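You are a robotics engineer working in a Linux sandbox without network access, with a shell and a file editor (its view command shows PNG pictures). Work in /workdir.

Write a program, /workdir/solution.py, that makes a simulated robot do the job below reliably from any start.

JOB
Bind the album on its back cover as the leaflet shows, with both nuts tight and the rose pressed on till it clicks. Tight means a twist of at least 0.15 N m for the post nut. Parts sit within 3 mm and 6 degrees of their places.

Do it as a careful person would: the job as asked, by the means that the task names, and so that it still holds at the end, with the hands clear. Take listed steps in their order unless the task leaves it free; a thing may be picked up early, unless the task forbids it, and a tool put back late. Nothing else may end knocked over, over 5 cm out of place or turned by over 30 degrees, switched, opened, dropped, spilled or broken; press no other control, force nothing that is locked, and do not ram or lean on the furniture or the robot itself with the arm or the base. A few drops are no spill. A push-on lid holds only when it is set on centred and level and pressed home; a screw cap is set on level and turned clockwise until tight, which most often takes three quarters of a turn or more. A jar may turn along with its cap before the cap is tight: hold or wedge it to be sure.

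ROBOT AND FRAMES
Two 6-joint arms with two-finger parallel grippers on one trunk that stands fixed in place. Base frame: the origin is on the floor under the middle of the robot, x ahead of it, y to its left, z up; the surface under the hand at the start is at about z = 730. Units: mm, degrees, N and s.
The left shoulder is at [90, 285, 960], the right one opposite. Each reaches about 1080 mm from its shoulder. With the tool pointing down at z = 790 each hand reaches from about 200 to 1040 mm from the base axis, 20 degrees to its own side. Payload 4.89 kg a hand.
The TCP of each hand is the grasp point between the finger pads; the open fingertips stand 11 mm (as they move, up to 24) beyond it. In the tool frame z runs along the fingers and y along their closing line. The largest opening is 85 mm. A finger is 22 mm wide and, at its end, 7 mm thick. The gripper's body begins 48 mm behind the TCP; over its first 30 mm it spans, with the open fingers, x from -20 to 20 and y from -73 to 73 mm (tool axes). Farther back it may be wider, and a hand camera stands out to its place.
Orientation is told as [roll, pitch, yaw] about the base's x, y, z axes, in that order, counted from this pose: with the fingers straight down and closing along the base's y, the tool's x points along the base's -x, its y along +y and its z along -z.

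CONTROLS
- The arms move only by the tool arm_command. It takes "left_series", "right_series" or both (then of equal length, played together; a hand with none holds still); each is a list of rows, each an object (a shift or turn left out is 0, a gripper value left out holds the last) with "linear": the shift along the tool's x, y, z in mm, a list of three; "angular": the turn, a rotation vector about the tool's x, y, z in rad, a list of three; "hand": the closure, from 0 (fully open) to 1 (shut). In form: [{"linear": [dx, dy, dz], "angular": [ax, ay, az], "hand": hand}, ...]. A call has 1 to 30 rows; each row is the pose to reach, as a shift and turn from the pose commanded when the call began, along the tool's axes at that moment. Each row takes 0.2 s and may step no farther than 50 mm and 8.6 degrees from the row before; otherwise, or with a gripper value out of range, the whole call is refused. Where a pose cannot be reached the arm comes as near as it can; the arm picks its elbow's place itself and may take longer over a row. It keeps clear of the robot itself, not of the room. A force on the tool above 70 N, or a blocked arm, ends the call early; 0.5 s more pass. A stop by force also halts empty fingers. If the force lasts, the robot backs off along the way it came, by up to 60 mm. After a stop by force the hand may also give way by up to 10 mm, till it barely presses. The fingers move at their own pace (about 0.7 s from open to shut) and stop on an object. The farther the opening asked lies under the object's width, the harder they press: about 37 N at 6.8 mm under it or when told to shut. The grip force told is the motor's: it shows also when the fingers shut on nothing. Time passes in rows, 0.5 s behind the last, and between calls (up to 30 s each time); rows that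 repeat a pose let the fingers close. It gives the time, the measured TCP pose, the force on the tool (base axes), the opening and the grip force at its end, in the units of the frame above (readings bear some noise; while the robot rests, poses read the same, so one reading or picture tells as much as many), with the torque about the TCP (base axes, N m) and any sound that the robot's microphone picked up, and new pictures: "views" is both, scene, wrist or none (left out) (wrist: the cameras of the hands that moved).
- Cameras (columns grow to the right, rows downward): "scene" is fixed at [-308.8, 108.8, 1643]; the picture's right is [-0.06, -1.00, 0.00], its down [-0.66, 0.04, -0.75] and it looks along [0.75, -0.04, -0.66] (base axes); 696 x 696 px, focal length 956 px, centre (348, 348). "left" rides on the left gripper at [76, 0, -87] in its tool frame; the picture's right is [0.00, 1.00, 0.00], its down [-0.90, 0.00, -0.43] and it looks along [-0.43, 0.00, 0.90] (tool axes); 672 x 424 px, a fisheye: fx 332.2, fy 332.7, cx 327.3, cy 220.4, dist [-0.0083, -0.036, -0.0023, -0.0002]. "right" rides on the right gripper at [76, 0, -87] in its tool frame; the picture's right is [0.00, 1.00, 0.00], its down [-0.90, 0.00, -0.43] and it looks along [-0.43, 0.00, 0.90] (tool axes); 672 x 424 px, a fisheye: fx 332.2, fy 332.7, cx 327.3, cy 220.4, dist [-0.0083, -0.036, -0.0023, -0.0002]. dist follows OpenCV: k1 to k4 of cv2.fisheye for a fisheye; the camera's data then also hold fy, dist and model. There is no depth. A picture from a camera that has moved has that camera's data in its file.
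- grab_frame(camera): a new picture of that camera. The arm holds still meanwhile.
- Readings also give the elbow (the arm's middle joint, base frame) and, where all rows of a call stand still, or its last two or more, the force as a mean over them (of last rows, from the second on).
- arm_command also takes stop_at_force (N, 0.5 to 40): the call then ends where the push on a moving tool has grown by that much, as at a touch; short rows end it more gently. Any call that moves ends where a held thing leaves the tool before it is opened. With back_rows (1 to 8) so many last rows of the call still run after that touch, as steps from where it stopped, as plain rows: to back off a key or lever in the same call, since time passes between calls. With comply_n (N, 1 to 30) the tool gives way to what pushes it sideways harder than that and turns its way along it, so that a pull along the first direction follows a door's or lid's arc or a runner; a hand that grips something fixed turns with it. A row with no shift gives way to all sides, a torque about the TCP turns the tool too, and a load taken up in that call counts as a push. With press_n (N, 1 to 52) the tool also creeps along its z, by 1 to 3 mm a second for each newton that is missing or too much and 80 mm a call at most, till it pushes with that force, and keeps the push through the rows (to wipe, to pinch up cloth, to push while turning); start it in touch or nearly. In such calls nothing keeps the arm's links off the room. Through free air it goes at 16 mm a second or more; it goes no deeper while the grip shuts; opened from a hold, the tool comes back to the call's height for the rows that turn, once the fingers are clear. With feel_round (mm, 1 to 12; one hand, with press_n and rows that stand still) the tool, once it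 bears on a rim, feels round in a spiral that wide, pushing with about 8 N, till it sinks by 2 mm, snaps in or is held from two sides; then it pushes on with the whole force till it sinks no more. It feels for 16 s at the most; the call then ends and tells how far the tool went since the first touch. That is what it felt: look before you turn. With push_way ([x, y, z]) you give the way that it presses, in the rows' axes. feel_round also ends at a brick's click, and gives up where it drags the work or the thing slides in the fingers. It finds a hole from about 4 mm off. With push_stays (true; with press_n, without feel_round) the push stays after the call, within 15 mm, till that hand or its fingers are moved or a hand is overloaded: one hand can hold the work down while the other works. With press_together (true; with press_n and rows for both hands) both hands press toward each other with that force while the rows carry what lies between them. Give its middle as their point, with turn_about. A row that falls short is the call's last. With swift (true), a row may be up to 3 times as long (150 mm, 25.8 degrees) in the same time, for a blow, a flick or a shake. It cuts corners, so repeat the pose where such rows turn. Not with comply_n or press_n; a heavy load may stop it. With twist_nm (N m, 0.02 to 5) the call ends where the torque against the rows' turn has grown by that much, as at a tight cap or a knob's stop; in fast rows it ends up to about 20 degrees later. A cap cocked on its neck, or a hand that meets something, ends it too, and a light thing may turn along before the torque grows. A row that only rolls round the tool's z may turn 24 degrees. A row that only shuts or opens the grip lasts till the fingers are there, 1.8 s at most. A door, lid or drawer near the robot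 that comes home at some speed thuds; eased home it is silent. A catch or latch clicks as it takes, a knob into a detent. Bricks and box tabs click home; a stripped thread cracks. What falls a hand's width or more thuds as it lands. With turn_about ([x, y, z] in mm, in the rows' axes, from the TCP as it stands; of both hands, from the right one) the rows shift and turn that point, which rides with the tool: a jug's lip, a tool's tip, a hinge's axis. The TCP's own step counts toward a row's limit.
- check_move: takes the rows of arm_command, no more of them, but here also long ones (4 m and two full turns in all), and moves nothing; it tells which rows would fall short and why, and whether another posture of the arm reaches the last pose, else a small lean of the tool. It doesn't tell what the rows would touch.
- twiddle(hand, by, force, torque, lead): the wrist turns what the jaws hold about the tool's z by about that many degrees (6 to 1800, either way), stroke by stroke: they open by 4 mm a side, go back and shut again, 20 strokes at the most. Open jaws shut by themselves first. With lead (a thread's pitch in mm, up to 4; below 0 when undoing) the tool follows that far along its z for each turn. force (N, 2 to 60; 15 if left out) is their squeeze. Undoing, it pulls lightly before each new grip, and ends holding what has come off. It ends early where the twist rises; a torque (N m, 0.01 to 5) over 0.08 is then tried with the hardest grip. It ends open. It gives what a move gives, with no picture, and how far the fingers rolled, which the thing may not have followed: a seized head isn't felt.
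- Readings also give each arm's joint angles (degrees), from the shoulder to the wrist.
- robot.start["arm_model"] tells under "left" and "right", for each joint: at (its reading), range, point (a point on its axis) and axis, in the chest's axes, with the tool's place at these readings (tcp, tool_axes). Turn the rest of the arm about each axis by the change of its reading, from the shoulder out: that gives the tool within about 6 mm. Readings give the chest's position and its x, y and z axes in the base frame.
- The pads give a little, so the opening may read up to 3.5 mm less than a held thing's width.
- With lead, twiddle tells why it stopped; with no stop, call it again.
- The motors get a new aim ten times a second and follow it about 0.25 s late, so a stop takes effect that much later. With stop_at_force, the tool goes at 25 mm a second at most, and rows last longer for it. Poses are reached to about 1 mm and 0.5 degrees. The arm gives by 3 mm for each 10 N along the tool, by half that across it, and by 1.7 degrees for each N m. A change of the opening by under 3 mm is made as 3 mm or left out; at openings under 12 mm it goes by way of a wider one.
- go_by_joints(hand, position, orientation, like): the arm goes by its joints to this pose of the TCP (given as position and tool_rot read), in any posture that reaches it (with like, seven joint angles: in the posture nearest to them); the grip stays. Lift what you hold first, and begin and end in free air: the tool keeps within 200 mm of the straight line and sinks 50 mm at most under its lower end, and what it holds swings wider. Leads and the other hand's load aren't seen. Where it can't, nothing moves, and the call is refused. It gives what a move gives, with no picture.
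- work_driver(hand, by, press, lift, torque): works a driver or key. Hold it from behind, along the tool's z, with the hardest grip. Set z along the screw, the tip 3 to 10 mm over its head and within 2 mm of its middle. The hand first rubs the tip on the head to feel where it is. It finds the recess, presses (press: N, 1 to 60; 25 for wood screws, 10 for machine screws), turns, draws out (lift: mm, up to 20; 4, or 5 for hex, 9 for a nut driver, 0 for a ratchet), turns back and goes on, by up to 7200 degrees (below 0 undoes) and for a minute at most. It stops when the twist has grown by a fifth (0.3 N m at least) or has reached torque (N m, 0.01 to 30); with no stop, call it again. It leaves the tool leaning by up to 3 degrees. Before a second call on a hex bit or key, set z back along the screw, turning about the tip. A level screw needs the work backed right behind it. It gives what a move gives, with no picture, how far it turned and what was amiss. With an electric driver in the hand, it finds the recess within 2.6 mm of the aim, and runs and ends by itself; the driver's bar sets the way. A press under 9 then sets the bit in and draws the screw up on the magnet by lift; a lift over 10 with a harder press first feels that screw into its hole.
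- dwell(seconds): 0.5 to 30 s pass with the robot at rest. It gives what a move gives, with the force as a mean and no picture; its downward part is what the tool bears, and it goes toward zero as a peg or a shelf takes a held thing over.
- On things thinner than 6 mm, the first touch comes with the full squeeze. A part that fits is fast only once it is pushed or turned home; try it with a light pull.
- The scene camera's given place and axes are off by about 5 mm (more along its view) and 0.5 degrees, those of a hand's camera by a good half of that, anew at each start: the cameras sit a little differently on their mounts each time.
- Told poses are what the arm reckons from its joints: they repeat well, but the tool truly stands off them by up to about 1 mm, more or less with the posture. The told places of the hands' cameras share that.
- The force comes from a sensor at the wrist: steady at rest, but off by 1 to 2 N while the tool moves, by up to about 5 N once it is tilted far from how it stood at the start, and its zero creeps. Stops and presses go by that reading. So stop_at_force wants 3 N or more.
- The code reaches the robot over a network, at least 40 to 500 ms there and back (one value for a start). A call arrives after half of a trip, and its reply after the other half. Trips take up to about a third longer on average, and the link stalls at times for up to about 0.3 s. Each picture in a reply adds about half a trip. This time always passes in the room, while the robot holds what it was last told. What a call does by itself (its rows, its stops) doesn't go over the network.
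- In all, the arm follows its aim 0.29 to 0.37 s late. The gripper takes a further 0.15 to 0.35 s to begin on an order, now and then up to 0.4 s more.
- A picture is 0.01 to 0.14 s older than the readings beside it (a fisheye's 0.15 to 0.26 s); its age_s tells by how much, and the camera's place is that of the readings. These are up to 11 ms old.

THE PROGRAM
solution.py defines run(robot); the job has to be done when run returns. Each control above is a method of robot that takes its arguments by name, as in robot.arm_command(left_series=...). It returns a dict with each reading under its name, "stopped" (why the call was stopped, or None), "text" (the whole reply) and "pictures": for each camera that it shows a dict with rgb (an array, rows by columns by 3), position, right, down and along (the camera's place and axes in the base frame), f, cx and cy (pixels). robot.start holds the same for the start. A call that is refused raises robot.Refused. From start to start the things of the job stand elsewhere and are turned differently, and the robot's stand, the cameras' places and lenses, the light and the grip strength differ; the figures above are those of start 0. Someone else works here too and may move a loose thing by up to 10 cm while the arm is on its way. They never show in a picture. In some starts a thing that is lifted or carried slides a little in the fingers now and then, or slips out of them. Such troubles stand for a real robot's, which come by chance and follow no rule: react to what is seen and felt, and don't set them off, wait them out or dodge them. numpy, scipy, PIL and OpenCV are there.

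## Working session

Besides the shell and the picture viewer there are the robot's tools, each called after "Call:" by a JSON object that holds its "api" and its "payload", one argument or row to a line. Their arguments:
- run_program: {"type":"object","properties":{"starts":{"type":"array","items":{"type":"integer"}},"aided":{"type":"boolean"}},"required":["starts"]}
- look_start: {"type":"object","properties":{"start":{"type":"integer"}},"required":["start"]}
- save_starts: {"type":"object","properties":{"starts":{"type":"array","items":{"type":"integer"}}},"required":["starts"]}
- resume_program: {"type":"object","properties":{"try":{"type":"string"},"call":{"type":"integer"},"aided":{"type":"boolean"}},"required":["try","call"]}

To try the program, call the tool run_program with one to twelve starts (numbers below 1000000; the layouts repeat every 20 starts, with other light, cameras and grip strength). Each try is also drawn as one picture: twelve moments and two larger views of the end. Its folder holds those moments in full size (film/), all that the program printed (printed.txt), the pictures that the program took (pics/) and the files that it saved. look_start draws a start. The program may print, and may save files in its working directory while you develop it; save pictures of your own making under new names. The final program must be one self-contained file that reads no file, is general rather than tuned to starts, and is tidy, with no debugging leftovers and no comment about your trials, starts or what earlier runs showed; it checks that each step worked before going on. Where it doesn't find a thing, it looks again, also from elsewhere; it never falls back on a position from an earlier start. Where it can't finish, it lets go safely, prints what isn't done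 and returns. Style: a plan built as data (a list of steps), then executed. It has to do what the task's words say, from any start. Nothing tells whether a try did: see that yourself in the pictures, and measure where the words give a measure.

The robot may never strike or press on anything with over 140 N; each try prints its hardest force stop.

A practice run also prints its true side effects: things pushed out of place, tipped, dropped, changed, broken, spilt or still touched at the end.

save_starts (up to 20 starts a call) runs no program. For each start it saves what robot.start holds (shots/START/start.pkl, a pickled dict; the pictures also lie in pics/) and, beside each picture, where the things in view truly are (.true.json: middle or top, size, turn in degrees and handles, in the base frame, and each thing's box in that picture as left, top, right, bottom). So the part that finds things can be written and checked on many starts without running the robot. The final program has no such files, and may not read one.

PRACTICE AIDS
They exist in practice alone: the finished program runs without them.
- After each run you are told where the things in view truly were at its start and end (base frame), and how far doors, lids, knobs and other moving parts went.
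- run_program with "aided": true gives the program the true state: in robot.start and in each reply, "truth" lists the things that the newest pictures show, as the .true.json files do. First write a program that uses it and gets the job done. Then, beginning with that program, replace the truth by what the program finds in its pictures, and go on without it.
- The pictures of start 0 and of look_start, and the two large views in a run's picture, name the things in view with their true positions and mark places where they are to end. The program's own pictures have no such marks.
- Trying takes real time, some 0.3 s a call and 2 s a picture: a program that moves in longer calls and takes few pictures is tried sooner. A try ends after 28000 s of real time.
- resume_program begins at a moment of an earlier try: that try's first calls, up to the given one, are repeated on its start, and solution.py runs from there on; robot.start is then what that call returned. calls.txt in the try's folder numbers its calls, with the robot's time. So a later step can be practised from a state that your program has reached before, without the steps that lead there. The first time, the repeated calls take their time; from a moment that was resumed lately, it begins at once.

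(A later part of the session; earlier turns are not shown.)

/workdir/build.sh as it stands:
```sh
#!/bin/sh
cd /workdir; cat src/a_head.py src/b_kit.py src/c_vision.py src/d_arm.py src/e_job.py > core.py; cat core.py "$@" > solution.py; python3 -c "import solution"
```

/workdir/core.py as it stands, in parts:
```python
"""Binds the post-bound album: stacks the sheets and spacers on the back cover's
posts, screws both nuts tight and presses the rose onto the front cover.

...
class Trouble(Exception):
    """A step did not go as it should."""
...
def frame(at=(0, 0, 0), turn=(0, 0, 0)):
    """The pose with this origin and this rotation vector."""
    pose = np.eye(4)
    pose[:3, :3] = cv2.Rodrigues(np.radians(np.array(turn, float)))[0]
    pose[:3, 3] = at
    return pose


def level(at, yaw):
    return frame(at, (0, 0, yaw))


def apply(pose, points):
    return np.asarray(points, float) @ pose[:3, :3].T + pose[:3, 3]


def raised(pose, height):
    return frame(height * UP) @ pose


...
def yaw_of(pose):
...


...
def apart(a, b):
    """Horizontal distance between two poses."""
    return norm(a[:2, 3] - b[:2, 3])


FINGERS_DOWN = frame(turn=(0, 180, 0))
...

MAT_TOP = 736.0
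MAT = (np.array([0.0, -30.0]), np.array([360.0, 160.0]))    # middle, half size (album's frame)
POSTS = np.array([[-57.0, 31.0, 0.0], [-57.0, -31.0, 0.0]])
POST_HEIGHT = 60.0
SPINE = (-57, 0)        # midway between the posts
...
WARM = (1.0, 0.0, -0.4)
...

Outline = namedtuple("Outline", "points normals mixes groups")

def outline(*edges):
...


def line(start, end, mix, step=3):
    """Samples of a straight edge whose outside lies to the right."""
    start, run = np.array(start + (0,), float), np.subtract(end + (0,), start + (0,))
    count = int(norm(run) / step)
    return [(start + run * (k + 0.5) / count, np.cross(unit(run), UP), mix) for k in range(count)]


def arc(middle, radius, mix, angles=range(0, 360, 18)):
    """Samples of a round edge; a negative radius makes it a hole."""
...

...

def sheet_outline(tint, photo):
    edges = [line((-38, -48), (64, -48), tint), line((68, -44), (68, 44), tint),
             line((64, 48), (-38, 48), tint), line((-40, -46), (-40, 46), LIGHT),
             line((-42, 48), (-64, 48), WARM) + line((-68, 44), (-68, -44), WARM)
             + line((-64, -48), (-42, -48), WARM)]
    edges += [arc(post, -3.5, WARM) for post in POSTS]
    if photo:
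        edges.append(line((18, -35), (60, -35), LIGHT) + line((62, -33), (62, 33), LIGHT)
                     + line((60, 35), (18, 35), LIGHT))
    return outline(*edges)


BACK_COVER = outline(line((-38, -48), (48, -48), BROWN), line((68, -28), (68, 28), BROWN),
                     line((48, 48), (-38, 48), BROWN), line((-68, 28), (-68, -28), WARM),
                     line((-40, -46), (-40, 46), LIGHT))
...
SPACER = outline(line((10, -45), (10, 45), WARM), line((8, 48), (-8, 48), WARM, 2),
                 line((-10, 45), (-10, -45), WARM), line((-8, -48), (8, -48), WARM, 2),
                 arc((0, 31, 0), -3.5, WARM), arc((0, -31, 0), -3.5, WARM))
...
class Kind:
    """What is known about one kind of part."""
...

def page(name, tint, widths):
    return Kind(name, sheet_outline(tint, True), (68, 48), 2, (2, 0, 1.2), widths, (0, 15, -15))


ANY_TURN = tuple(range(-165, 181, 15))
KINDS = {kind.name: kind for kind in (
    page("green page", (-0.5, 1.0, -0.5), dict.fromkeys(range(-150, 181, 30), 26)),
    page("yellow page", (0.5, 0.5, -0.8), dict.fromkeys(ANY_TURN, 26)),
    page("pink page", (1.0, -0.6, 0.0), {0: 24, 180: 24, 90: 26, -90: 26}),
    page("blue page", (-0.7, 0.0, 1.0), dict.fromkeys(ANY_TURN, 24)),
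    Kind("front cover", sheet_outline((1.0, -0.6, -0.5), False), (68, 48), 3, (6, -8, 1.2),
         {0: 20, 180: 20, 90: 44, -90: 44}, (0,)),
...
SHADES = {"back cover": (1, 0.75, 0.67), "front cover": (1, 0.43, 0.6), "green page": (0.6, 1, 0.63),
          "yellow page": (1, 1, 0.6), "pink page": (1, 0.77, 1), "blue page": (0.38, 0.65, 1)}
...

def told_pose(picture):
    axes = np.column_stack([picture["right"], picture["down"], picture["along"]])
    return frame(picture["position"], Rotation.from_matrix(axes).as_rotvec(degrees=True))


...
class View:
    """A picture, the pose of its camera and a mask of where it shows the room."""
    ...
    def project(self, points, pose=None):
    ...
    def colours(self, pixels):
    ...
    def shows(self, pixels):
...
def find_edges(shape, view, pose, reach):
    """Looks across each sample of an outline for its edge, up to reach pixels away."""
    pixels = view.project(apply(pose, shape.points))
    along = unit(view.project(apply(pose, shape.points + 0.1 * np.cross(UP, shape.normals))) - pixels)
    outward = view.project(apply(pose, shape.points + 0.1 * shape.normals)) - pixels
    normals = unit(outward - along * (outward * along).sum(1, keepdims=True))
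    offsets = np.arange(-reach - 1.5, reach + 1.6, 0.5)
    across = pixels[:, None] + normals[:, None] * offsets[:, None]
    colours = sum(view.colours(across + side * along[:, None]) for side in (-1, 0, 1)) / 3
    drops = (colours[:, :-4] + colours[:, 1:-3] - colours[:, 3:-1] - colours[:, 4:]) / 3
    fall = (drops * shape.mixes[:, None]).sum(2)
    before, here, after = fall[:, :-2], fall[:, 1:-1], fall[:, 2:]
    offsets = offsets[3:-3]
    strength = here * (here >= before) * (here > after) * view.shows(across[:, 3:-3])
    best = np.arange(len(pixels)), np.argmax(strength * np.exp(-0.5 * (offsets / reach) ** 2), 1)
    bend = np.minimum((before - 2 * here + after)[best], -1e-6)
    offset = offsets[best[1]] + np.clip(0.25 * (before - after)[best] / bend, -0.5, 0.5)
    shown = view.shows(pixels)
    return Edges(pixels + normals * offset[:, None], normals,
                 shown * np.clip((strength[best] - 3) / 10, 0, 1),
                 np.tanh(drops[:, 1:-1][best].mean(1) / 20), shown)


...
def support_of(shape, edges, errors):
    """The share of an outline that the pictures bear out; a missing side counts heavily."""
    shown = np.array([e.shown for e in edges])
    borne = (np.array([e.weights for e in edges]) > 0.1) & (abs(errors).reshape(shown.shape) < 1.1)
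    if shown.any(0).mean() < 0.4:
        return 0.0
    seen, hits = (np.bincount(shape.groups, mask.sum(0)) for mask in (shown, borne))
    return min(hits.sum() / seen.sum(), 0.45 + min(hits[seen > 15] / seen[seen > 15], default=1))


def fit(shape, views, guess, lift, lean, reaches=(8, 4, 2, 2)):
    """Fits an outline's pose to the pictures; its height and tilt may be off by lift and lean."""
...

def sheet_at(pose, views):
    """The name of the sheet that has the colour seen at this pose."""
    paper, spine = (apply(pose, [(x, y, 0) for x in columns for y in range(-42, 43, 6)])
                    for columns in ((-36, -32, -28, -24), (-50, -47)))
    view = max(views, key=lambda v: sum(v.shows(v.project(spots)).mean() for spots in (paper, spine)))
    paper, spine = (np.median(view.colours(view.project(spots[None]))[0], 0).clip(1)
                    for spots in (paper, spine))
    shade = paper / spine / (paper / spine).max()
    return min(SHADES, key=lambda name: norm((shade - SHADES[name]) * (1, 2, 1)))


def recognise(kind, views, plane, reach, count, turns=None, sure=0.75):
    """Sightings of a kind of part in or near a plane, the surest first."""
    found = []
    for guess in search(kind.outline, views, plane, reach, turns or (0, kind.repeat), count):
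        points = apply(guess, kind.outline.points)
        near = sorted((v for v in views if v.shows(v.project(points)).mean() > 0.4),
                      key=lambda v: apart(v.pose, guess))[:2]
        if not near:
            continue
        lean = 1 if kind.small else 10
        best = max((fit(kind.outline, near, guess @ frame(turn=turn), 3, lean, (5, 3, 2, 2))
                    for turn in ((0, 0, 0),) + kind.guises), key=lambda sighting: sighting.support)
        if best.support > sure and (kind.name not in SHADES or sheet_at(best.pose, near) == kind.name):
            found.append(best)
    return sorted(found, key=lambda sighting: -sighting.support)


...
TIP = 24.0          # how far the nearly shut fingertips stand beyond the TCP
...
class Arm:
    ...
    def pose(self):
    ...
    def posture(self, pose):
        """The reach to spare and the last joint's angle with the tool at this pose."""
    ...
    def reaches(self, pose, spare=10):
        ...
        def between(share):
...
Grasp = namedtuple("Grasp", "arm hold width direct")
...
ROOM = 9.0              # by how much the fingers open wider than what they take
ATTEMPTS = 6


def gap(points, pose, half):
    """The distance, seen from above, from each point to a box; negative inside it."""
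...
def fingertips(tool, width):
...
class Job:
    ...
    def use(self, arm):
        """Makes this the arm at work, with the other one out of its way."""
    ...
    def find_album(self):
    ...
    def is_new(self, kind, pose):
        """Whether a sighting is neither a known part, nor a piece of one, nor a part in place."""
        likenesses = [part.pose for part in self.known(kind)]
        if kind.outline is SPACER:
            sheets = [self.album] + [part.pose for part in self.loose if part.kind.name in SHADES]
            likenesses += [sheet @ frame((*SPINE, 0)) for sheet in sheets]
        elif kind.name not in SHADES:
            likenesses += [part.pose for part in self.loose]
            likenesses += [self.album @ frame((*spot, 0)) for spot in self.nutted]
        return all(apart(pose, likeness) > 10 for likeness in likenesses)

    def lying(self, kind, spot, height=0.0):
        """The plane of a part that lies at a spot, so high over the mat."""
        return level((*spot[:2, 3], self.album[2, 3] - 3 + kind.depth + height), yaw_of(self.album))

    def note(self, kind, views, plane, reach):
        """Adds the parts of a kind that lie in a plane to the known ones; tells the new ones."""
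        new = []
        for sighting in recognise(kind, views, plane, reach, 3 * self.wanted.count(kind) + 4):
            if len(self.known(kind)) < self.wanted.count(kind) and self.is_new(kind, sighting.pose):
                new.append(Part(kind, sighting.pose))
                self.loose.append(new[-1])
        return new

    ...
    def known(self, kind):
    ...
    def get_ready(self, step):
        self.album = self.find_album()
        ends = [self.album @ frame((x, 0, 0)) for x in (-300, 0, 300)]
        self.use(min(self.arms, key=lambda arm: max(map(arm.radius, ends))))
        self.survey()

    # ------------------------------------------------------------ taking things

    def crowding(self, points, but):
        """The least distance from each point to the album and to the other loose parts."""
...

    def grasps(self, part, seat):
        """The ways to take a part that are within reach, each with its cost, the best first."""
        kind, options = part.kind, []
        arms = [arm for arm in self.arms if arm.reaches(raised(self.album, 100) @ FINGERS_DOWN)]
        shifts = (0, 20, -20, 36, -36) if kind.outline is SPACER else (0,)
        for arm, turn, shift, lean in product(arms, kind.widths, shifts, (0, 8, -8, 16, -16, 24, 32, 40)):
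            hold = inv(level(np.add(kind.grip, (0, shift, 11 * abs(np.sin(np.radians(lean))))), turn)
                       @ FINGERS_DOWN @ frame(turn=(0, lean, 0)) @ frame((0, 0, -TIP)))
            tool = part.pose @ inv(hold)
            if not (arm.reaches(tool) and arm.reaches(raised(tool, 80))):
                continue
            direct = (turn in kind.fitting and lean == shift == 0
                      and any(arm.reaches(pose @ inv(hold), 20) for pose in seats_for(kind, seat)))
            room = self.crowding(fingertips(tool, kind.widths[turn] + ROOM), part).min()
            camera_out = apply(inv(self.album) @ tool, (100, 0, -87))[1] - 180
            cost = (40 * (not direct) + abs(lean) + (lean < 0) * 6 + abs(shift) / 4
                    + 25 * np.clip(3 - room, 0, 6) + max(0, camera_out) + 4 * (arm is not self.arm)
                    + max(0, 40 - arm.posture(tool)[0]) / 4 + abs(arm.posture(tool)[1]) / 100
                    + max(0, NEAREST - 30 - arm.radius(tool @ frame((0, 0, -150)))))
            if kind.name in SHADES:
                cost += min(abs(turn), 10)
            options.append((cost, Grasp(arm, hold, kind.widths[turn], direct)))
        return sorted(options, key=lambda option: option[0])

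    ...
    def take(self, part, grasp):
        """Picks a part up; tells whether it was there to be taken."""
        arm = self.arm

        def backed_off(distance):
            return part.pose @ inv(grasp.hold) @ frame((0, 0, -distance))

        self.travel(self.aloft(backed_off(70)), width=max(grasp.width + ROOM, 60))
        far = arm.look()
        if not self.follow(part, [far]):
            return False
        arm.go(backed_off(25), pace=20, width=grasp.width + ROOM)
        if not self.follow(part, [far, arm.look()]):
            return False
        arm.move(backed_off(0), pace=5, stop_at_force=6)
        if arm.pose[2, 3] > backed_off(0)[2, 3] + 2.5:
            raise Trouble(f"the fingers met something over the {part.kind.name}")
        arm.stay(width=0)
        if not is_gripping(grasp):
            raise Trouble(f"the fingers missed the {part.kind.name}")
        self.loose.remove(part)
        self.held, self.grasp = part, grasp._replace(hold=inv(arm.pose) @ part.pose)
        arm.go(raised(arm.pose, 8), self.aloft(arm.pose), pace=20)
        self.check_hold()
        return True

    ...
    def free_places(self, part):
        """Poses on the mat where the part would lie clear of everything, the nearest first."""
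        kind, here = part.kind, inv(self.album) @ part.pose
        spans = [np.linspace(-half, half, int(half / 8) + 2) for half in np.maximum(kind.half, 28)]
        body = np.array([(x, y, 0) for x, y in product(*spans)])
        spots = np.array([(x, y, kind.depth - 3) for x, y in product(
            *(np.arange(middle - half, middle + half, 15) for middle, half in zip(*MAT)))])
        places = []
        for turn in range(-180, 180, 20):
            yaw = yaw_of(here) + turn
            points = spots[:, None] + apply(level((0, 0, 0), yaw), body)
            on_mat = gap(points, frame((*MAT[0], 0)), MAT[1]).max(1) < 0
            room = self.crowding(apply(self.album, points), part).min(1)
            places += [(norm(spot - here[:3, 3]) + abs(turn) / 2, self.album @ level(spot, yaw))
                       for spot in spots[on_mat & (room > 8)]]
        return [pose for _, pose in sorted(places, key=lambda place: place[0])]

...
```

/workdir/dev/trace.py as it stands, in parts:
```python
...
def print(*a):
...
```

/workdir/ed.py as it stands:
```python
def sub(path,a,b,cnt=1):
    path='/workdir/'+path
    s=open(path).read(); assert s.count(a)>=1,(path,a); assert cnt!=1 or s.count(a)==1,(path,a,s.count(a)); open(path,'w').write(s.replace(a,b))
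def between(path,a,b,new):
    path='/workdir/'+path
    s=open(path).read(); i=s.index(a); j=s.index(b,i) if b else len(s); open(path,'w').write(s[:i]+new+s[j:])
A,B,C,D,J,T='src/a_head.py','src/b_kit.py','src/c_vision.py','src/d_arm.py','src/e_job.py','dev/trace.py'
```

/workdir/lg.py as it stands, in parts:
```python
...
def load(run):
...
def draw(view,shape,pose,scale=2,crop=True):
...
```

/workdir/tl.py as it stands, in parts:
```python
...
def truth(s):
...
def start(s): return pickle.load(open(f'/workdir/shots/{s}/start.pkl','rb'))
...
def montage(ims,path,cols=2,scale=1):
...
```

```bash
cd /workdir && cat runs/014_start45/trace.txt | cut -c1-300
```

```text
[184] (250.64 -217.15 741.30|0.0 -21.4 0.7) [('right', array([  60.2, -420. ,  960. ]), np.float64(816.9961305492908), (np.float64(509.6920996188066), np.float64(54.874354964289694))), ('left', array([ 60.2, 420. , 960. ]), np.float64(816.9902205188231), (np.float64(-108.23485459465905), np.float64(
[185] right album 12 every row is in reach
[186] right 0 90 0 17 right hand would fall short: row 9, 10, 11, 12, 13, 14, 15, 16, 17 (row 9: the arm would meet the robot's body; short by 26.0 mm and 12.0 degrees; no clear posture reaches the last pose from here; it does with the tool turned by [-10.0, 10.0, -4.0] degrees about the base axes)
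[187] right 0 90 30 16 right hand would fall short: row 16 (row 16: the arm would meet the robot's body; short by 18.0 mm and 0.0 degrees; no clear posture reaches the last pose from here; it does with the tool turned by [-8.0, 9.0, -9.0] degrees about the base axes)
[188] right 0 90 -25 16 right hand would fall short: row 8, 9, 10, 11, 12, 13, 14, 15, 16 (row 8: the arm would meet the robot's body; short by 14.0 mm and 7.0 degrees; no clear posture reaches the last pose from here; it does with the tool turned by [-12.0, 9.0, 0.0] degrees about the base axes)
[189] right 0 -90 0 12 right hand would fall short: row 6, 7, 8, 9, 10, 11, 12 (row 6: the arm would meet the robot's body; short by 28.0 mm and 2.0 degrees; no clear posture reaches the last pose from here; it does with the tool turned by [10.0, 11.0, 4.0] degrees about the base axes)
[190] right 0 -90 30 19 right hand would fall short: row 10, 11, 12, 13, 14, 15, 16, 17, 18, 19 (row 10: the arm would meet the robot's body; short by 15.0 mm and 2.0 degrees; no clear posture reaches the last pose from here; it does with the tool turned by [16.0, 19.0, 18.0] degrees about the base 
[191] right 0 -90 -25 12 right hand would fall short: row 12 (row 12: the arm would meet the robot's body; short by 15.0 mm and 0.0 degrees; no clear posture reaches the last pose from here; it does with the tool turned by [2.0, 14.0, -6.0] degrees about the base axes)
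[192] right 10 90 0 17 right hand would fall short: row 12, 13, 14, 15, 16, 17 (row 12: the arm would meet the robot's body; short by 19.0 mm and 11.0 degrees; another posture of the arm reaches the last pose)
[193] right 10 90 30 16 every row is in reach
[194] right 10 90 -25 16 right hand would fall short: row 10, 11, 12, 13, 14, 15, 16 (row 10: the arm would meet the robot's body; short by 20.0 mm and 11.0 degrees; no clear posture reaches the last pose from here; it does with the tool turned by [-15.0, 0.0, -3.0] degrees about the base axes)
[195] right 10 -90 0 12 right hand would fall short: row 8, 9, 10, 11, 12 (row 8: the arm would meet the robot's body; short by 36.0 mm and 3.0 degrees; another posture of the arm reaches the last pose)
[196] right 10 -90 30 12 right hand would fall short: row 7, 8, 9, 10, 11, 12 (row 7: the arm would meet the robot's body; short by 26.0 mm and 3.0 degrees; no clear posture reaches the last pose from here; it does with the tool turned by [-2.0, 13.0, 7.0] degrees about the base axes)
[197] right 10 -90 -25 12 every row is in reach
[198] right 21 90 0 16 every row is in reach
[199] right 21 90 30 16 every row is in reach
[200] right 21 90 -25 16 right hand would fall short: row 13, 14, 15, 16 (row 13: the arm would meet the robot's body; short by 17.0 mm and 9.0 degrees; another posture of the arm reaches the last pose)
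[201] right 21 -90 0 12 every row is in reach
[202] right 21 -90 30 12 right hand would fall short: row 9, 10, 11, 12 (row 9: the arm would meet the robot's body; short by 35.0 mm and 4.0 degrees; another posture of the arm reaches the last pose)
[203] right 21 -90 -25 12 every row is in reach
[203] left album model no (np.float64(-101.6372438097527), np.float64(2.76572806136316e-15))
[204] left 0 90 0 22 left hand would fall short: row 19, 20, 21, 22 (row 19: the arm would meet the other arm; short by 16.0 mm and 3.0 degrees; no clear posture reaches the last pose from here; it does with the tool turned by [-20.0, 21.0, -8.0] degrees about the base axes)
[205] left 0 90 30 21 left hand would fall short: row 21 (row 21: the arm would meet the robot's body; short by 42.0 mm and 0.0 degrees; no clear posture reaches the last pose from here; it does with the tool turned by [-8.0, 9.0, -9.0] degrees about the base axes)
[205] left 0 90 -25 model no (np.float64(164.0433954999471), np.float64(-171.88813834665413))
[206] left 0 -90 0 20 left hand would fall short: row 18, 19, 20 (row 18: the arm would meet the other arm; short by 30.0 mm and 2.0 degrees; no clear posture reaches the last pose from here; it does with the tool turned by [0.0, 30.0, 0.0] degrees about the base axes)
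[207] left 0 -90 30 20 left hand would fall short: row 16, 17, 18, 19, 20 (row 16: the arm would meet the other arm; short by 31.0 mm and 2.0 degrees; no clear posture reaches the last pose from here; it does with the tool turned by [-6.0, 26.0, 14.0] degrees about the base axes)
[208] left 0 -90 -25 21 left hand would fall short: row 21 (row 21: the arm would meet the robot's body; short by 42.0 mm and 0.0 degrees; no clear posture reaches the last pose from here; it does with the tool turned by [2.0, 14.0, -6.0] degrees about the base axes)
[209] left 10 90 0 21 left hand would fall short: row 19, 20, 21 (row 19: the arm would meet the other arm; short by 11.0 mm and 2.0 degrees; no clear posture reaches the last pose from here; it does with the tool turned by [-15.0, 0.0, -3.0] degrees about the base axes)
[210] left 10 90 30 20 every row is in reach
[211] left 10 90 -25 23 left hand would fall short: row 19, 20, 21, 22, 23 (row 19: the arm would meet the other arm; short by 3.0 mm and 1.0 degrees; no clear posture reaches the last pose from here; it does with the tool turned by [-23.0, 19.0, 5.0] degrees about the base axes)
[212] left 10 -90 0 20 left hand would fall short: row 18, 19, 20 (row 18: the arm would meet the other arm; short by 12.0 mm and 1.0 degrees; no clear posture reaches the last pose from here; it does with the tool turned by [0.0, 15.0, 0.0] degrees about the base axes)
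[213] left 10 -90 30 21 left hand would fall short: row 17, 18, 19, 20, 21 (row 17: the arm would meet the other arm; short by 6.0 mm and 0.0 degrees; no clear posture reaches the last pose from here; it does with the tool turned by [-3.0, 26.0, 15.0] degrees about the base axes)
[214] left 10 -90 -25 19 every row is in reach
[215] left 21 90 0 21 every row is in reach
[216] left 21 90 30 19 every row is in reach
[217] left 21 90 -25 23 left hand would fall short: row 21, 22, 23 (row 21: the arm would meet the other arm; short by 25.0 mm and 5.0 degrees; no clear posture reaches the last pose from here; it does with the tool turned by [-11.0, 9.0, 4.0] degrees about the base axes)
[218] left 21 -90 0 20 every row is in reach
[219] left 21 -90 30 21 left hand would fall short: row 19, 20, 21 (row 19: the arm would meet the other arm; short by 30.0 mm and 2.0 degrees; no clear posture reaches the last pose from here; it does with the tool turned by [0.0, 13.0, 8.0] degrees about the base axes)
[220] left 21 -90 -25 19 every row is in reach
[220] cpu 0.30507354
```

```bash
cd /workdir && python3 - <<'E'
from ed import *
between(B,'def sheet_outline(','BACK_COVER =','''def sheet_outline(tint, pale, photo):
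    """tint falls from a sheet's paper to what it lies on, pale from its spine and photo to the paper."""
    edges = [line((-38, -48), (64, -48), tint), line((68, -44), (68, 44), tint),
             line((64, 48), (-38, 48), tint), line((-40, -46), (-40, 46), pale),
             line((-42, 48), (-64, 48), WARM) + line((-68, 44), (-68, -44), WARM)
             + line((-64, -48), (-42, -48), WARM)]
    edges += [arc(post, -3.5, WARM) for post in POSTS]
    if photo:
        edges.append(line((18, -35), (60, -35), pale) + line((62, -33), (62, 33), pale)
                     + line((60, 35), (18, 35), pale))
    return outline(*edges)


''')
between(B,'def page(','ANY_TURN =','''def page(name, tint, pale, widths):
    return Kind(name, sheet_outline(tint, pale, True), (68, 48), 2, (2, 0, 1.2), widths, (0, 15, -15))


''')
sub(B,'(-0.5, 1.0, -0.5), ','(-0.5, 1.0, -0.5), (1, 0, 0), ')
sub(B,'(0.5, 0.5, -0.8), ','(0.5, 0.5, -0.8), (0, 0, 1), ')
sub(B,'(1.0, -0.6, 0.0), ','(1.0, -0.6, 0.0), (0, 1.3, 0), ')
sub(B,'(-0.7, 0.0, 1.0), ','(-0.7, 0.0, 1.0), (1, 0, 0), ')
sub(B,'(1.0, -0.6, -0.5), False','(1.0, -0.6, -0.5), (0, 1, 0), False')
sub(J,'''        ends = [self.album @ frame((x, 0, 0)) for x in (-300, 0, 300)]
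        self.use(min(self.arms, key=lambda arm: max(map(arm.radius, ends))))
''','''        ends = [self.album @ frame((x, 0, 0)) for x in (-300, 0, 300)]
        for arm in sorted(self.arms, key=lambda arm: -max(map(arm.radius, ends))):
            if arm.posture(raised(self.album, TIP) @ FINGERS_DOWN)[0] > 40:
                self.use(arm)
        if self.arm is None:
            raise Trouble("the back cover is out of reach")
''')
between(J,'    def grasps(','            if not (arm.reaches(tool) and arm.reaches(raised','''    def headroom(self, points):
        """The least height of some points over the mat or, beside it, over the table."""
        local = apply(inv(self.album), points)
        beside = gap(local, frame((*MAT[0], 0)), MAT[1]) > 1
        return (local[:, 2] + COVER_DEPTH + MAT_DEPTH * beside).min()

    def grasps(self, part, seat):
        """The ways to take a part that are within reach, each with its cost, the best first."""
        kind, options = part.kind, []
        arms = [arm for arm in self.arms if arm.album is not None]
        shifts, rolls = ((0, 20, -20, 36, -36), (0, 10, -10, 14, -14)) if kind.outline is SPACER else ([0], [0])
        for arm, turn, shift, roll, lean in product(arms, kind.widths, shifts, rolls, LEANS):
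            hold = inv(level(np.add(kind.grip, (0, shift, 11 * abs(np.sin(np.radians(lean))))), turn)
                       @ FINGERS_DOWN @ frame(turn=(roll, 0, 0)) @ frame(turn=(0, lean, 0))
                       @ frame((0, 0, -TIP)))
            tool = part.pose @ inv(hold)
''')
sub(J,"turn in kind.fitting and lean == shift == 0","turn in kind.fitting and lean == shift == roll == 0")
sub(J,'''            room = self.crowding(fingertips(tool, kind.widths[turn] + ROOM), part).min()
''','''            tips = fingertips(tool, kind.widths[turn] + ROOM)
            room = self.crowding(tips, part).min()
''')
sub(J,"+ abs(shift) / 4\n","+ abs(shift) / 4\n                    + 2 * abs(roll) + 6 * max(0, -self.headroom(tips))\n")
sub(J,"ATTEMPTS = 6\n","LEANS = (0, 8, -8, 16, -16, 24, 32, 40)\nATTEMPTS = 6\n")
sub(J,"self.album[2, 3] - 3 + kind.depth + height","self.album[2, 3] - COVER_DEPTH + kind.depth + height")
sub(J,"(x, y, kind.depth - 3)","(x, y, kind.depth - COVER_DEPTH)")
sub(B,"MAT_TOP = 736.0\n","MAT_TOP = 736.0\nMAT_DEPTH = 6.0\nCOVER_DEPTH = 3.5       # from the mat to where the fingers feel the back cover\n")
sub(J,'''        if arm.pose[2, 3] > backed_off(0)[2, 3] + 2.5:
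            raise Trouble(f"the fingers met something over the {part.kind.name}")
''','''        short = arm.pose[2, 3] - backed_off(0)[2, 3]
        if short > 6.5:
            raise Trouble(f"the fingers met something over the {part.kind.name}")
''')
sub(J,"grasp._replace(hold=inv(arm.pose) @ part.pose)\n","Grasp(arm, inv(arm.pose) @ part.pose, grasp.width, grasp.direct and short < 3)\n")
E
./build.sh dev/trace.py
cat > dev/t6.py <<'E'
import sys,glob; sys.path[:0]=['.']
from lg import *
from tl import truth,start
import core
def tname(k): return {'spacer':'spine spacer','nut':'post nut','rose':'cover rose','front cover':'front cover'}.get(k,k.replace(' page',' album page'))
for run in sys.argv[1:]:
    s=int(run.split('start')[1])%20; L=load(run); T=truth(s)
    ns=[int(l[1:l.index(']')]) for l in open(f'runs/{run}/trace.txt') if 'survey' in l][0]
    E=[e for e in L if e['n']<=ns][-5:]; V=[e['view'] for e in E]; A=E[0]['album']
    out=[]
    for k in KINDS.values():
        plane=level((*apply(A,(0,-30,0))[:2],A[2,3]-3.5+k.depth),yaw_of(A))
        cnt={'spacer':4,'nut':2}.get(k.name,1)
        F=recognise(k,V,plane,MAT[1]+100,3*cnt+4,sure=0.3)
        tt=[t for t in T if t['name']==tname(k.name)]
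        ok=lambda f,t: norm(f.pose[:2,3]-t['centre'][:2])<8 and (k.repeat<360 or abs((yaw_of(f.pose)-t['yaw']+180)%360-180)<10)
        spines=[apply(level(t['centre'],t['yaw']),(-57,0,0)) for t in T if 'page' in t['name'] or 'cover' in t['name'] and 'rose' not in t['name']]+[apply(A,(-57,0,0))]
        good=[max([f.support for f in F if ok(f,t)],default=0) for t in tt]
        bad=max([f.support for f in F if not any(ok(f,t) for t in tt) and not (k.name=='spacer' and min(norm(f.pose[:2,3]-q[:2]) for q in spines)<10)],default=0)
        out.append('%s %.2f/%.2f'%(k.name[:3],min(good,default=-1),bad))
    print(run,' '.join(out))
E
python3 dev/t6.py $(cd runs; ls -d 013* 006*); python3 - <<'E'
from lg import *
from tl import *
L={e['n']:e for e in load('013_start44')}
k=KINDS['pink page']; P=level((518.14,-834.64,738.22),-88.3)
print([(fit(k.outline,[L[n]['view']],P,3,10).support,sheet_at(P,[L[n]['view']])) for n in (202,206)])
class R: pass
for s in range(20):
    r=R(); r.start=start(s); j=Job(r); A=j.find_album() if s not in(4,5,6) else level((450,-530,739),-90)
    print(s,A[:2,3].round(),[round(a.posture(raised(A,TIP)@FINGERS_DOWN)[0]) for a in j.arms],end='; ')
E
```

```text
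006_start0 gre 1.00/0.00 yel 1.00/0.42 pin 1.00/0.00 blu 1.00/0.45 fro 1.00/0.45 spa 1.00/0.45 nut 1.00/0.58 ros 0.99/0.48
006_start4 gre 1.00/0.00 yel 1.00/0.44 pin 1.00/0.38 blu 1.00/0.41 fro 1.00/0.45 spa 1.00/0.48 nut 1.00/0.59 ros 0.92/0.48
013_start41 gre 1.00/0.45 yel 1.00/0.45 pin 1.00/0.34 blu 1.00/0.41 fro 1.00/0.44 spa 0.99/0.45 nut 1.00/0.69 ros 0.97/0.45
013_start42 gre 1.00/0.00 yel 1.00/0.46 pin 1.00/0.37 blu 1.00/0.40 fro 1.00/0.45 spa 1.00/0.45 nut 1.00/0.60 ros 1.00/0.49
013_start43 gre 1.00/0.00 yel 1.00/0.43 pin 1.00/0.00 blu 1.00/0.37 fro 1.00/0.45 spa 1.00/0.54 nut 1.00/0.61 ros 1.00/0.48
013_start44 gre 1.00/0.00 yel 0.99/0.45 pin 0.00/0.00 blu 1.00/0.40 fro 1.00/0.45 spa 0.99/0.45 nut 1.00/0.64 ros 0.89/0.57
013_start45 gre 1.00/0.00 yel 1.00/0.45 pin 1.00/0.00 blu 1.00/0.50 fro 1.00/0.44 spa 1.00/0.45 nut 1.00/0.62 ros 0.99/0.49
013_start46 gre 1.00/0.00 yel 1.00/0.46 pin 1.00/0.00 blu 1.00/0.42 fro 1.00/0.45 spa 1.00/0.45 nut 1.00/0.63 ros 0.97/0.53
013_start47 gre 1.00/0.00 yel 1.00/0.45 pin 1.00/0.00 blu 1.00/0.44 fro 1.00/0.45 spa 1.00/0.45 nut 1.00/0.61 ros 1.00/0.49
013_start48 gre 1.00/0.00 yel 1.00/0.45 pin 1.00/0.00 blu 1.00/0.40 fro 1.00/0.45 spa 1.00/0.53 nut 1.00/0.59 ros 1.00/0.51
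013_start49 gre 1.00/0.43 yel 1.00/0.42 pin 1.00/0.00 blu 1.00/0.36 fro 1.00/0.45 spa 1.00/0.45 nut 1.00/0.64 ros 0.97/0.45
013_start50 gre 1.00/0.45 yel 1.00/0.45 pin 1.00/0.00 blu 1.00/0.45 fro 1.00/0.45 spa 1.00/0.45 nut 1.00/0.61 ros 1.00/0.49
[(np.float64(0.896), 'pink page'), (np.float64(0.45), 'yellow page')]
0 [763.   8.] [103, 112]; 1 [741.  41.] [104, 147]; 2 [738. -94.] [175, 75]; 3 [766. -52.] [130, 76]; 4 [ 450. -530.] [531, -102]; 5 [ 450. -530.] [531, -102]; 6 [ 450. -530.] [531, -102]; 7 [ 502. -490.] [486, -87]; 8 [726. -27.] [154, 125]; 9 [768.   8.] [99, 107]; 10 [724. -87.] [184, 91]; 11 [ 508. -485.] [481, -85]; 12 [772.  87.] [52, 141]; 13 [730.  53.] [106, 163]; 14 [ 452. -435.] [544, -15]; 15 [717. -99.] [196, 89]; 16 [737. -29.] [145, 114]; 17 [766. -71.] [140, 66]; 18 [ 491. -473.] [500, -67]; 19 [764.   9.] [102, 111]; 
```

```bash
cd /workdir && python3 - <<'E'
from lg import *
L={e['n']:e for e in load('013_start44')}
k=KINDS['pink page']; P=level((518.14,-834.64,738.22),-88.3)
ims=[]
for n,e in L.items():
    v=e['view']
    if n<210 and v.shows(v.project(apply(P,k.outline.points))).mean()>.6 and apart(v.pose,P)<220:
        s=fit(k.outline,[v],P,3,10)
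        paper, spine = (apply(P, [(x, y, 0) for x in columns for y in range(-42, 43, 6)]) for columns in ((-36, -32, -28, -24), (-50, -47)))
        print(n,(v.pose[:3,3]-P[:3,3]).round(),'%.2f'%s.support,sheet_at(P,[v]),[np.median(v.colours(v.project(q[None]))[0], 0).round() for q in(paper,spine)])
        ims.append(draw(v,k.outline,s.pose,2))
montage(ims[:8],'v/a.png',4,.8)
E
```

```text
20 [-96. -11. 287.] 0.45 yellow page [array([255., 255., 255.], dtype=float32), array([255., 255., 255.], dtype=float32)]
22 [-97. 158. 286.] 0.45 yellow page [array([255., 255., 255.], dtype=float32), array([254., 255., 255.], dtype=float32)]
111 [-97. -11. 285.] 0.45 yellow page [array([255., 255., 254.], dtype=float32), array([255., 255., 255.], dtype=float32)]
113 [-96. 158. 287.] 0.45 yellow page [array([255., 255., 255.], dtype=float32), array([255., 255., 255.], dtype=float32)]
121 [-216.  -12.  236.] 0.45 yellow page [array([255., 254., 255.], dtype=float32), array([255., 255., 255.], dtype=float32)]
131 [  4. -12. 236.] 0.45 yellow page [array([255., 255., 255.], dtype=float32), array([0., 0., 0.], dtype=float32)]
133 [  4. 158. 236.] 0.45 yellow page [array([255., 255., 255.], dtype=float32), array([255., 255., 255.], dtype=float32)]
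141 [-97. -12. 286.] 0.45 yellow page [array([255., 255., 255.], dtype=float32), array([254., 255., 255.], dtype=float32)]
143 [-97. 158. 286.] 0.85 yellow page [array([255., 249., 255.], dtype=float32), array([255., 255., 255.], dtype=float32)]
151 [-217.  -12.  236.] 0.45 yellow page [array([255., 255., 255.], dtype=float32), array([255., 255., 255.], dtype=float32)]
161 [  2. -12. 236.] 0.45 yellow page [array([255., 255., 255.], dtype=float32), array([0., 0., 0.], dtype=float32)]
163 [  4. 158. 236.] 0.45 yellow page [array([255., 254., 254.], dtype=float32), array([255., 255., 255.], dtype=float32)]
171 [-93. -12. 285.] 0.45 yellow page [array([255., 255., 255.], dtype=float32), array([255., 255., 255.], dtype=float32)]
173 [-97. 158. 286.] 0.55 yellow page [array([255., 251., 255.], dtype=float32), array([255., 255., 255.], dtype=float32)]
181 [-215.  -13.  234.] 0.45 yellow page [array([255., 255., 255.], dtype=float32), array([255., 255., 255.], dtype=float32)]
191 [  5. -11. 236.] 0.45 yellow page [array([255., 255., 255.], dtype=float32), array([0., 0., 0.], dtype=float32)]
193 [  4. 158. 236.] 0.97 pink page [array([254., 238., 255.], dtype=float32), array([254., 254., 254.], dtype=float32)]
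202 [ -2.  71. 182.] 0.90 pink page [array([255., 237., 255.], dtype=float32), array([255., 255., 255.], dtype=float32)]
206 [  2. 112. 256.] 0.45 yellow page [array([255., 255., 255.], dtype=float32), array([255., 255., 255.], dtype=float32)]
208 [-96. -12. 287.] 0.45 yellow page [array([255., 255., 255.], dtype=float32), array([255., 255., 255.], dtype=float32)]
```

View /workdir/v/a.png

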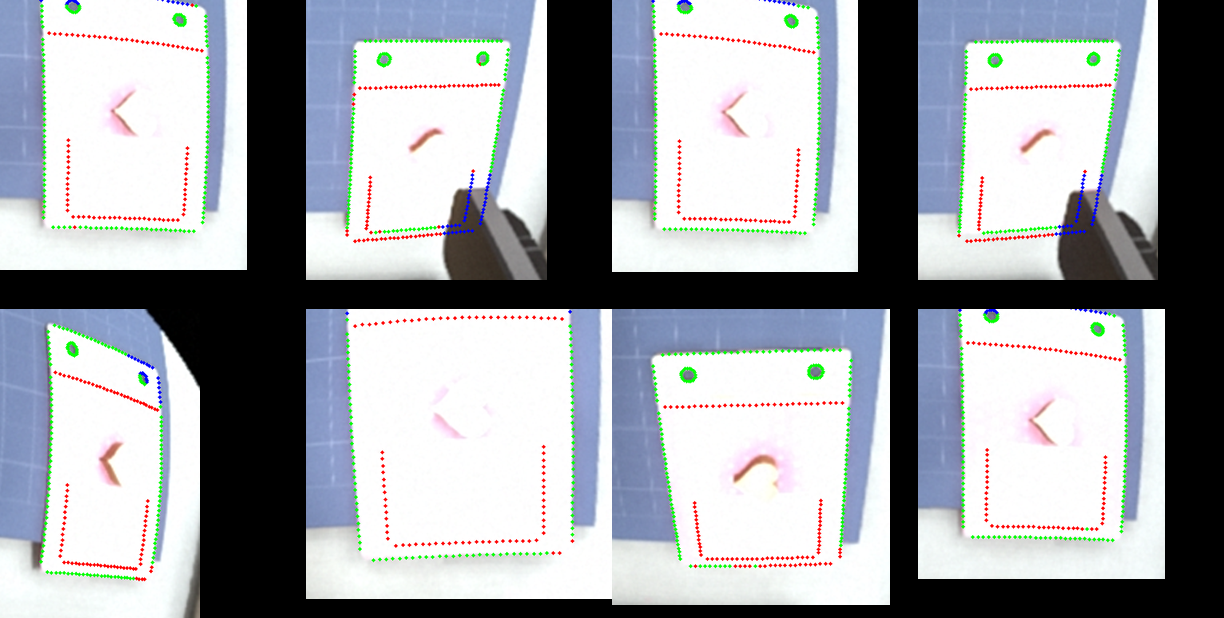

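```bash
cd /workdir && python3 - <<'E'
from ed import *
between(B,'Outline = named','def line(','''Outline = namedtuple("Outline", "points normals mixes groups faint")


def outline(*edges, faint=()):
    """Gathers the samples of some edges; bright light may wipe out the faint ones."""
    rows = [row + (group, group >= len(edges))
            for group, edge in enumerate((*edges, *faint)) for row in edge]
    return Outline(*(np.array(column) for column in zip(*rows)))


''')
between(B,'    edges = [line((-38, -48), (64, -48), tint)','BACK_COVER =','''    spine = (line((-42, 48), (-64, 48), WARM) + line((-68, 44), (-68, -44), WARM)
             + line((-64, -48), (-42, -48), WARM))
    paper = [line((-38, -48), (64, -48), tint), line((68, -44), (68, 44), tint),
             line((64, 48), (-38, 48), tint), line((-40, -46), (-40, 46), pale)]
    if photo:
        paper.append(line((18, -35), (60, -35), pale) + line((62, -33), (62, 33), pale)
                     + line((60, 35), (18, 35), pale))
    return outline(spine, *(arc(post, -3.5, WARM) for post in POSTS), faint=paper)


''')
sub(C,"    shown = view.shows(pixels)\n","    shown = view.shows(pixels) & ~(shape.faint & (colours.min((1, 2)) > WHITE))\n")
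sub(C,"def told_pose(","WHITE = 242     # a pixel this bright in all colours is over-exposed\n\n\ndef told_pose(")
between(C,'def sheet_at(','def recognise(','''def sheet_at(pose, views):
    """The name of the sheet that has the colour seen at this pose; None if it is all white."""
    paper = [(x, y, 0) for x in range(-37, 14, 2) for y in range(-44, 45, 2) if np.hypot(x - 2, y) > 15]
    spine = [(x, y, 0) for x in (-50, -47) for y in range(-42, 43, 6)]
    shades = []
    for view in views:
        spots, eye = np.array(paper), apply(inv(pose), view.pose[:3, 3])
        spots = spots[norm((spots + (eye - spots) * 9 / eye[2])[:, :2] - (2, 0), axis=1) > 15]
        seen, cream = (view.colours(pixels[None])[0][view.shows(pixels)].clip(1)
                       for pixels in (view.project(apply(pose, spots)), view.project(apply(pose, spine))))
        if len(cream):
            shades += list(seen[seen.min(1) < WHITE] / np.median(cream, 0))
    if len(shades) < 8:
        return None
    shade = np.median(shades / np.max(shades, 1, keepdims=True), 0)
    return min(SHADES, key=lambda name: norm((shade - SHADES[name]) * (1, 2, 1)))


''')
between(C,'        if best.support > sure and','    return sorted(found','''        name = sheet_at(best.pose, near) if kind.name in SHADES and best.support > sure else kind.name
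        if best.support > sure and name in (kind.name, None):
            found.append(best if name else best._replace(support=sure))
''')
sub(J,"3 * self.wanted.count(kind) + 4","2 * self.wanted.count(kind) + 8")
between(J,"        likenesses = [part.pose for part in self.known(kind)]","        return all(apart",'''        sheets = [part.pose for part in self.loose if part.kind.name in SHADES]
        if kind.name in SHADES:
            likenesses = sheets
        elif kind.outline is SPACER:
            likenesses = [part.pose for part in self.known(kind)]
            likenesses += [sheet @ frame((*SPINE, 0)) for sheet in sheets + [self.album]]
        else:
            likenesses = [part.pose for part in self.loose]
            likenesses += [self.album @ frame((*spot, 0)) for spot in self.nutted]
''')
E
./build.sh dev/trace.py; python3 dev/t6.py $(cd runs; ls -d 013* 006*)
cat > dev/t7.py <<'E'
import sys,glob,collections; sys.path[:0]=['.']
from lg import *
from tl import *
C=collections.Counter()
def one(v,n,P,tag):
    n=n.replace('album ','')
    o=BACK_COVER if 'back' in n else KINDS[n].outline
    if v.shows(v.project(apply(P,o.points))).mean()<.6: return
    f=fit(o,[v],P,3,.1)
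    if f.support<.75: return
    g=sheet_at(f.pose,[v]); C[n,g]+=1
    if g not in(n,None): print(tag,n,g)
def stats(v,T,tag):
    for t in T:
        n=t['name']
        if 'page' in n or n in('front cover','back cover'): one(v,n,level([*t['centre'][:2],738],t['yaw']),tag)
for s in range(20):
    for c,p in start(s)['pictures'].items(): stats(View(p),truth(s),(s,c))
for run in sys.argv[1:]:
    s=int(run.split('start')[1])%20
    for e in load(run):
        if e['held'] in SHADES: one(e['view'],e['held'],e['tool']@e['hold'],(run,e['n']))
        stats(e['view'],[t for t in truth(s) if 'back' not in t['name']],(run,e['n']))
print(C)
E
python3 dev/t7.py $(cd runs; ls -d 013* 006*) | tail -20
```

```text
006_start0 gre 1.00/0.00 yel 1.00/0.42 pin 1.00/0.00 blu 1.00/0.45 fro 1.00/0.45 spa 1.00/0.45 nut 1.00/0.58 ros 0.99/0.48
006_start4 gre 1.00/0.38 yel 1.00/0.44 pin 1.00/0.38 blu 1.00/0.41 fro 1.00/0.45 spa 1.00/0.48 nut 1.00/0.59 ros 0.92/0.48
013_start41 gre 1.00/0.00 yel 1.00/0.45 pin 1.00/0.00 blu 1.00/0.41 fro 1.00/0.44 spa 0.99/0.45 nut 1.00/0.69 ros 0.97/0.45
013_start42 gre 1.00/0.00 yel 1.00/0.46 pin 1.00/0.37 blu 1.00/0.40 fro 1.00/0.45 spa 1.00/0.45 nut 1.00/0.60 ros 1.00/0.49
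013_start43 gre 1.00/0.34 yel 1.00/0.45 pin 1.00/0.00 blu 1.00/0.37 fro 1.00/0.45 spa 1.00/0.54 nut 1.00/0.61 ros 1.00/0.48
013_start44 gre 1.00/0.45 yel 0.99/0.34 pin 0.30/0.00 blu 1.00/0.43 fro 1.00/0.45 spa 0.99/0.45 nut 1.00/0.64 ros 0.89/0.57
013_start45 gre 1.00/0.00 yel 1.00/0.45 pin 1.00/0.00 blu 1.00/0.50 fro 1.00/0.44 spa 1.00/0.45 nut 1.00/0.62 ros 0.99/0.49
013_start46 gre 1.00/0.00 yel 1.00/0.46 pin 1.00/0.00 blu 1.00/0.42 fro 1.00/0.45 spa 1.00/0.45 nut 1.00/0.63 ros 0.97/0.53
013_start47 gre 1.00/0.00 yel 1.00/0.45 pin 1.00/0.00 blu 1.00/0.44 fro 1.00/0.45 spa 1.00/0.45 nut 1.00/0.61 ros 1.00/0.49
013_start48 gre 1.00/0.39 yel 1.00/0.45 pin 1.00/0.00 blu 1.00/0.40 fro 1.00/0.45 spa 1.00/0.53 nut 1.00/0.59 ros 1.00/0.51
013_start49 gre 1.00/0.00 yel 1.00/0.42 pin 1.00/0.00 blu 1.00/0.36 fro 1.00/0.45 spa 1.00/0.45 nut 1.00/0.64 ros 0.97/0.45
013_start50 gre 1.00/0.42 yel 1.00/0.45 pin 1.00/0.00 blu 1.00/0.45 fro 1.00/0.45 spa 1.00/0.45 nut 1.00/0.61 ros 1.00/0.49
(11, 'left') blue page pink page
(17, 'right') blue page pink page
('006_start0', 3) pink page blue page
Counter({('front cover', 'front cover'): 445, ('pink page', 'pink page'): 297, ('blue page', 'blue page'): 258, ('green page', 'green page'): 138, ('yellow page', 'yellow page'): 137, ('back cover', 'back cover'): 43, ('pink page', None): 24, ('blue page', 'pink page'): 2, ('pink page', 'blue page'): 1})
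```

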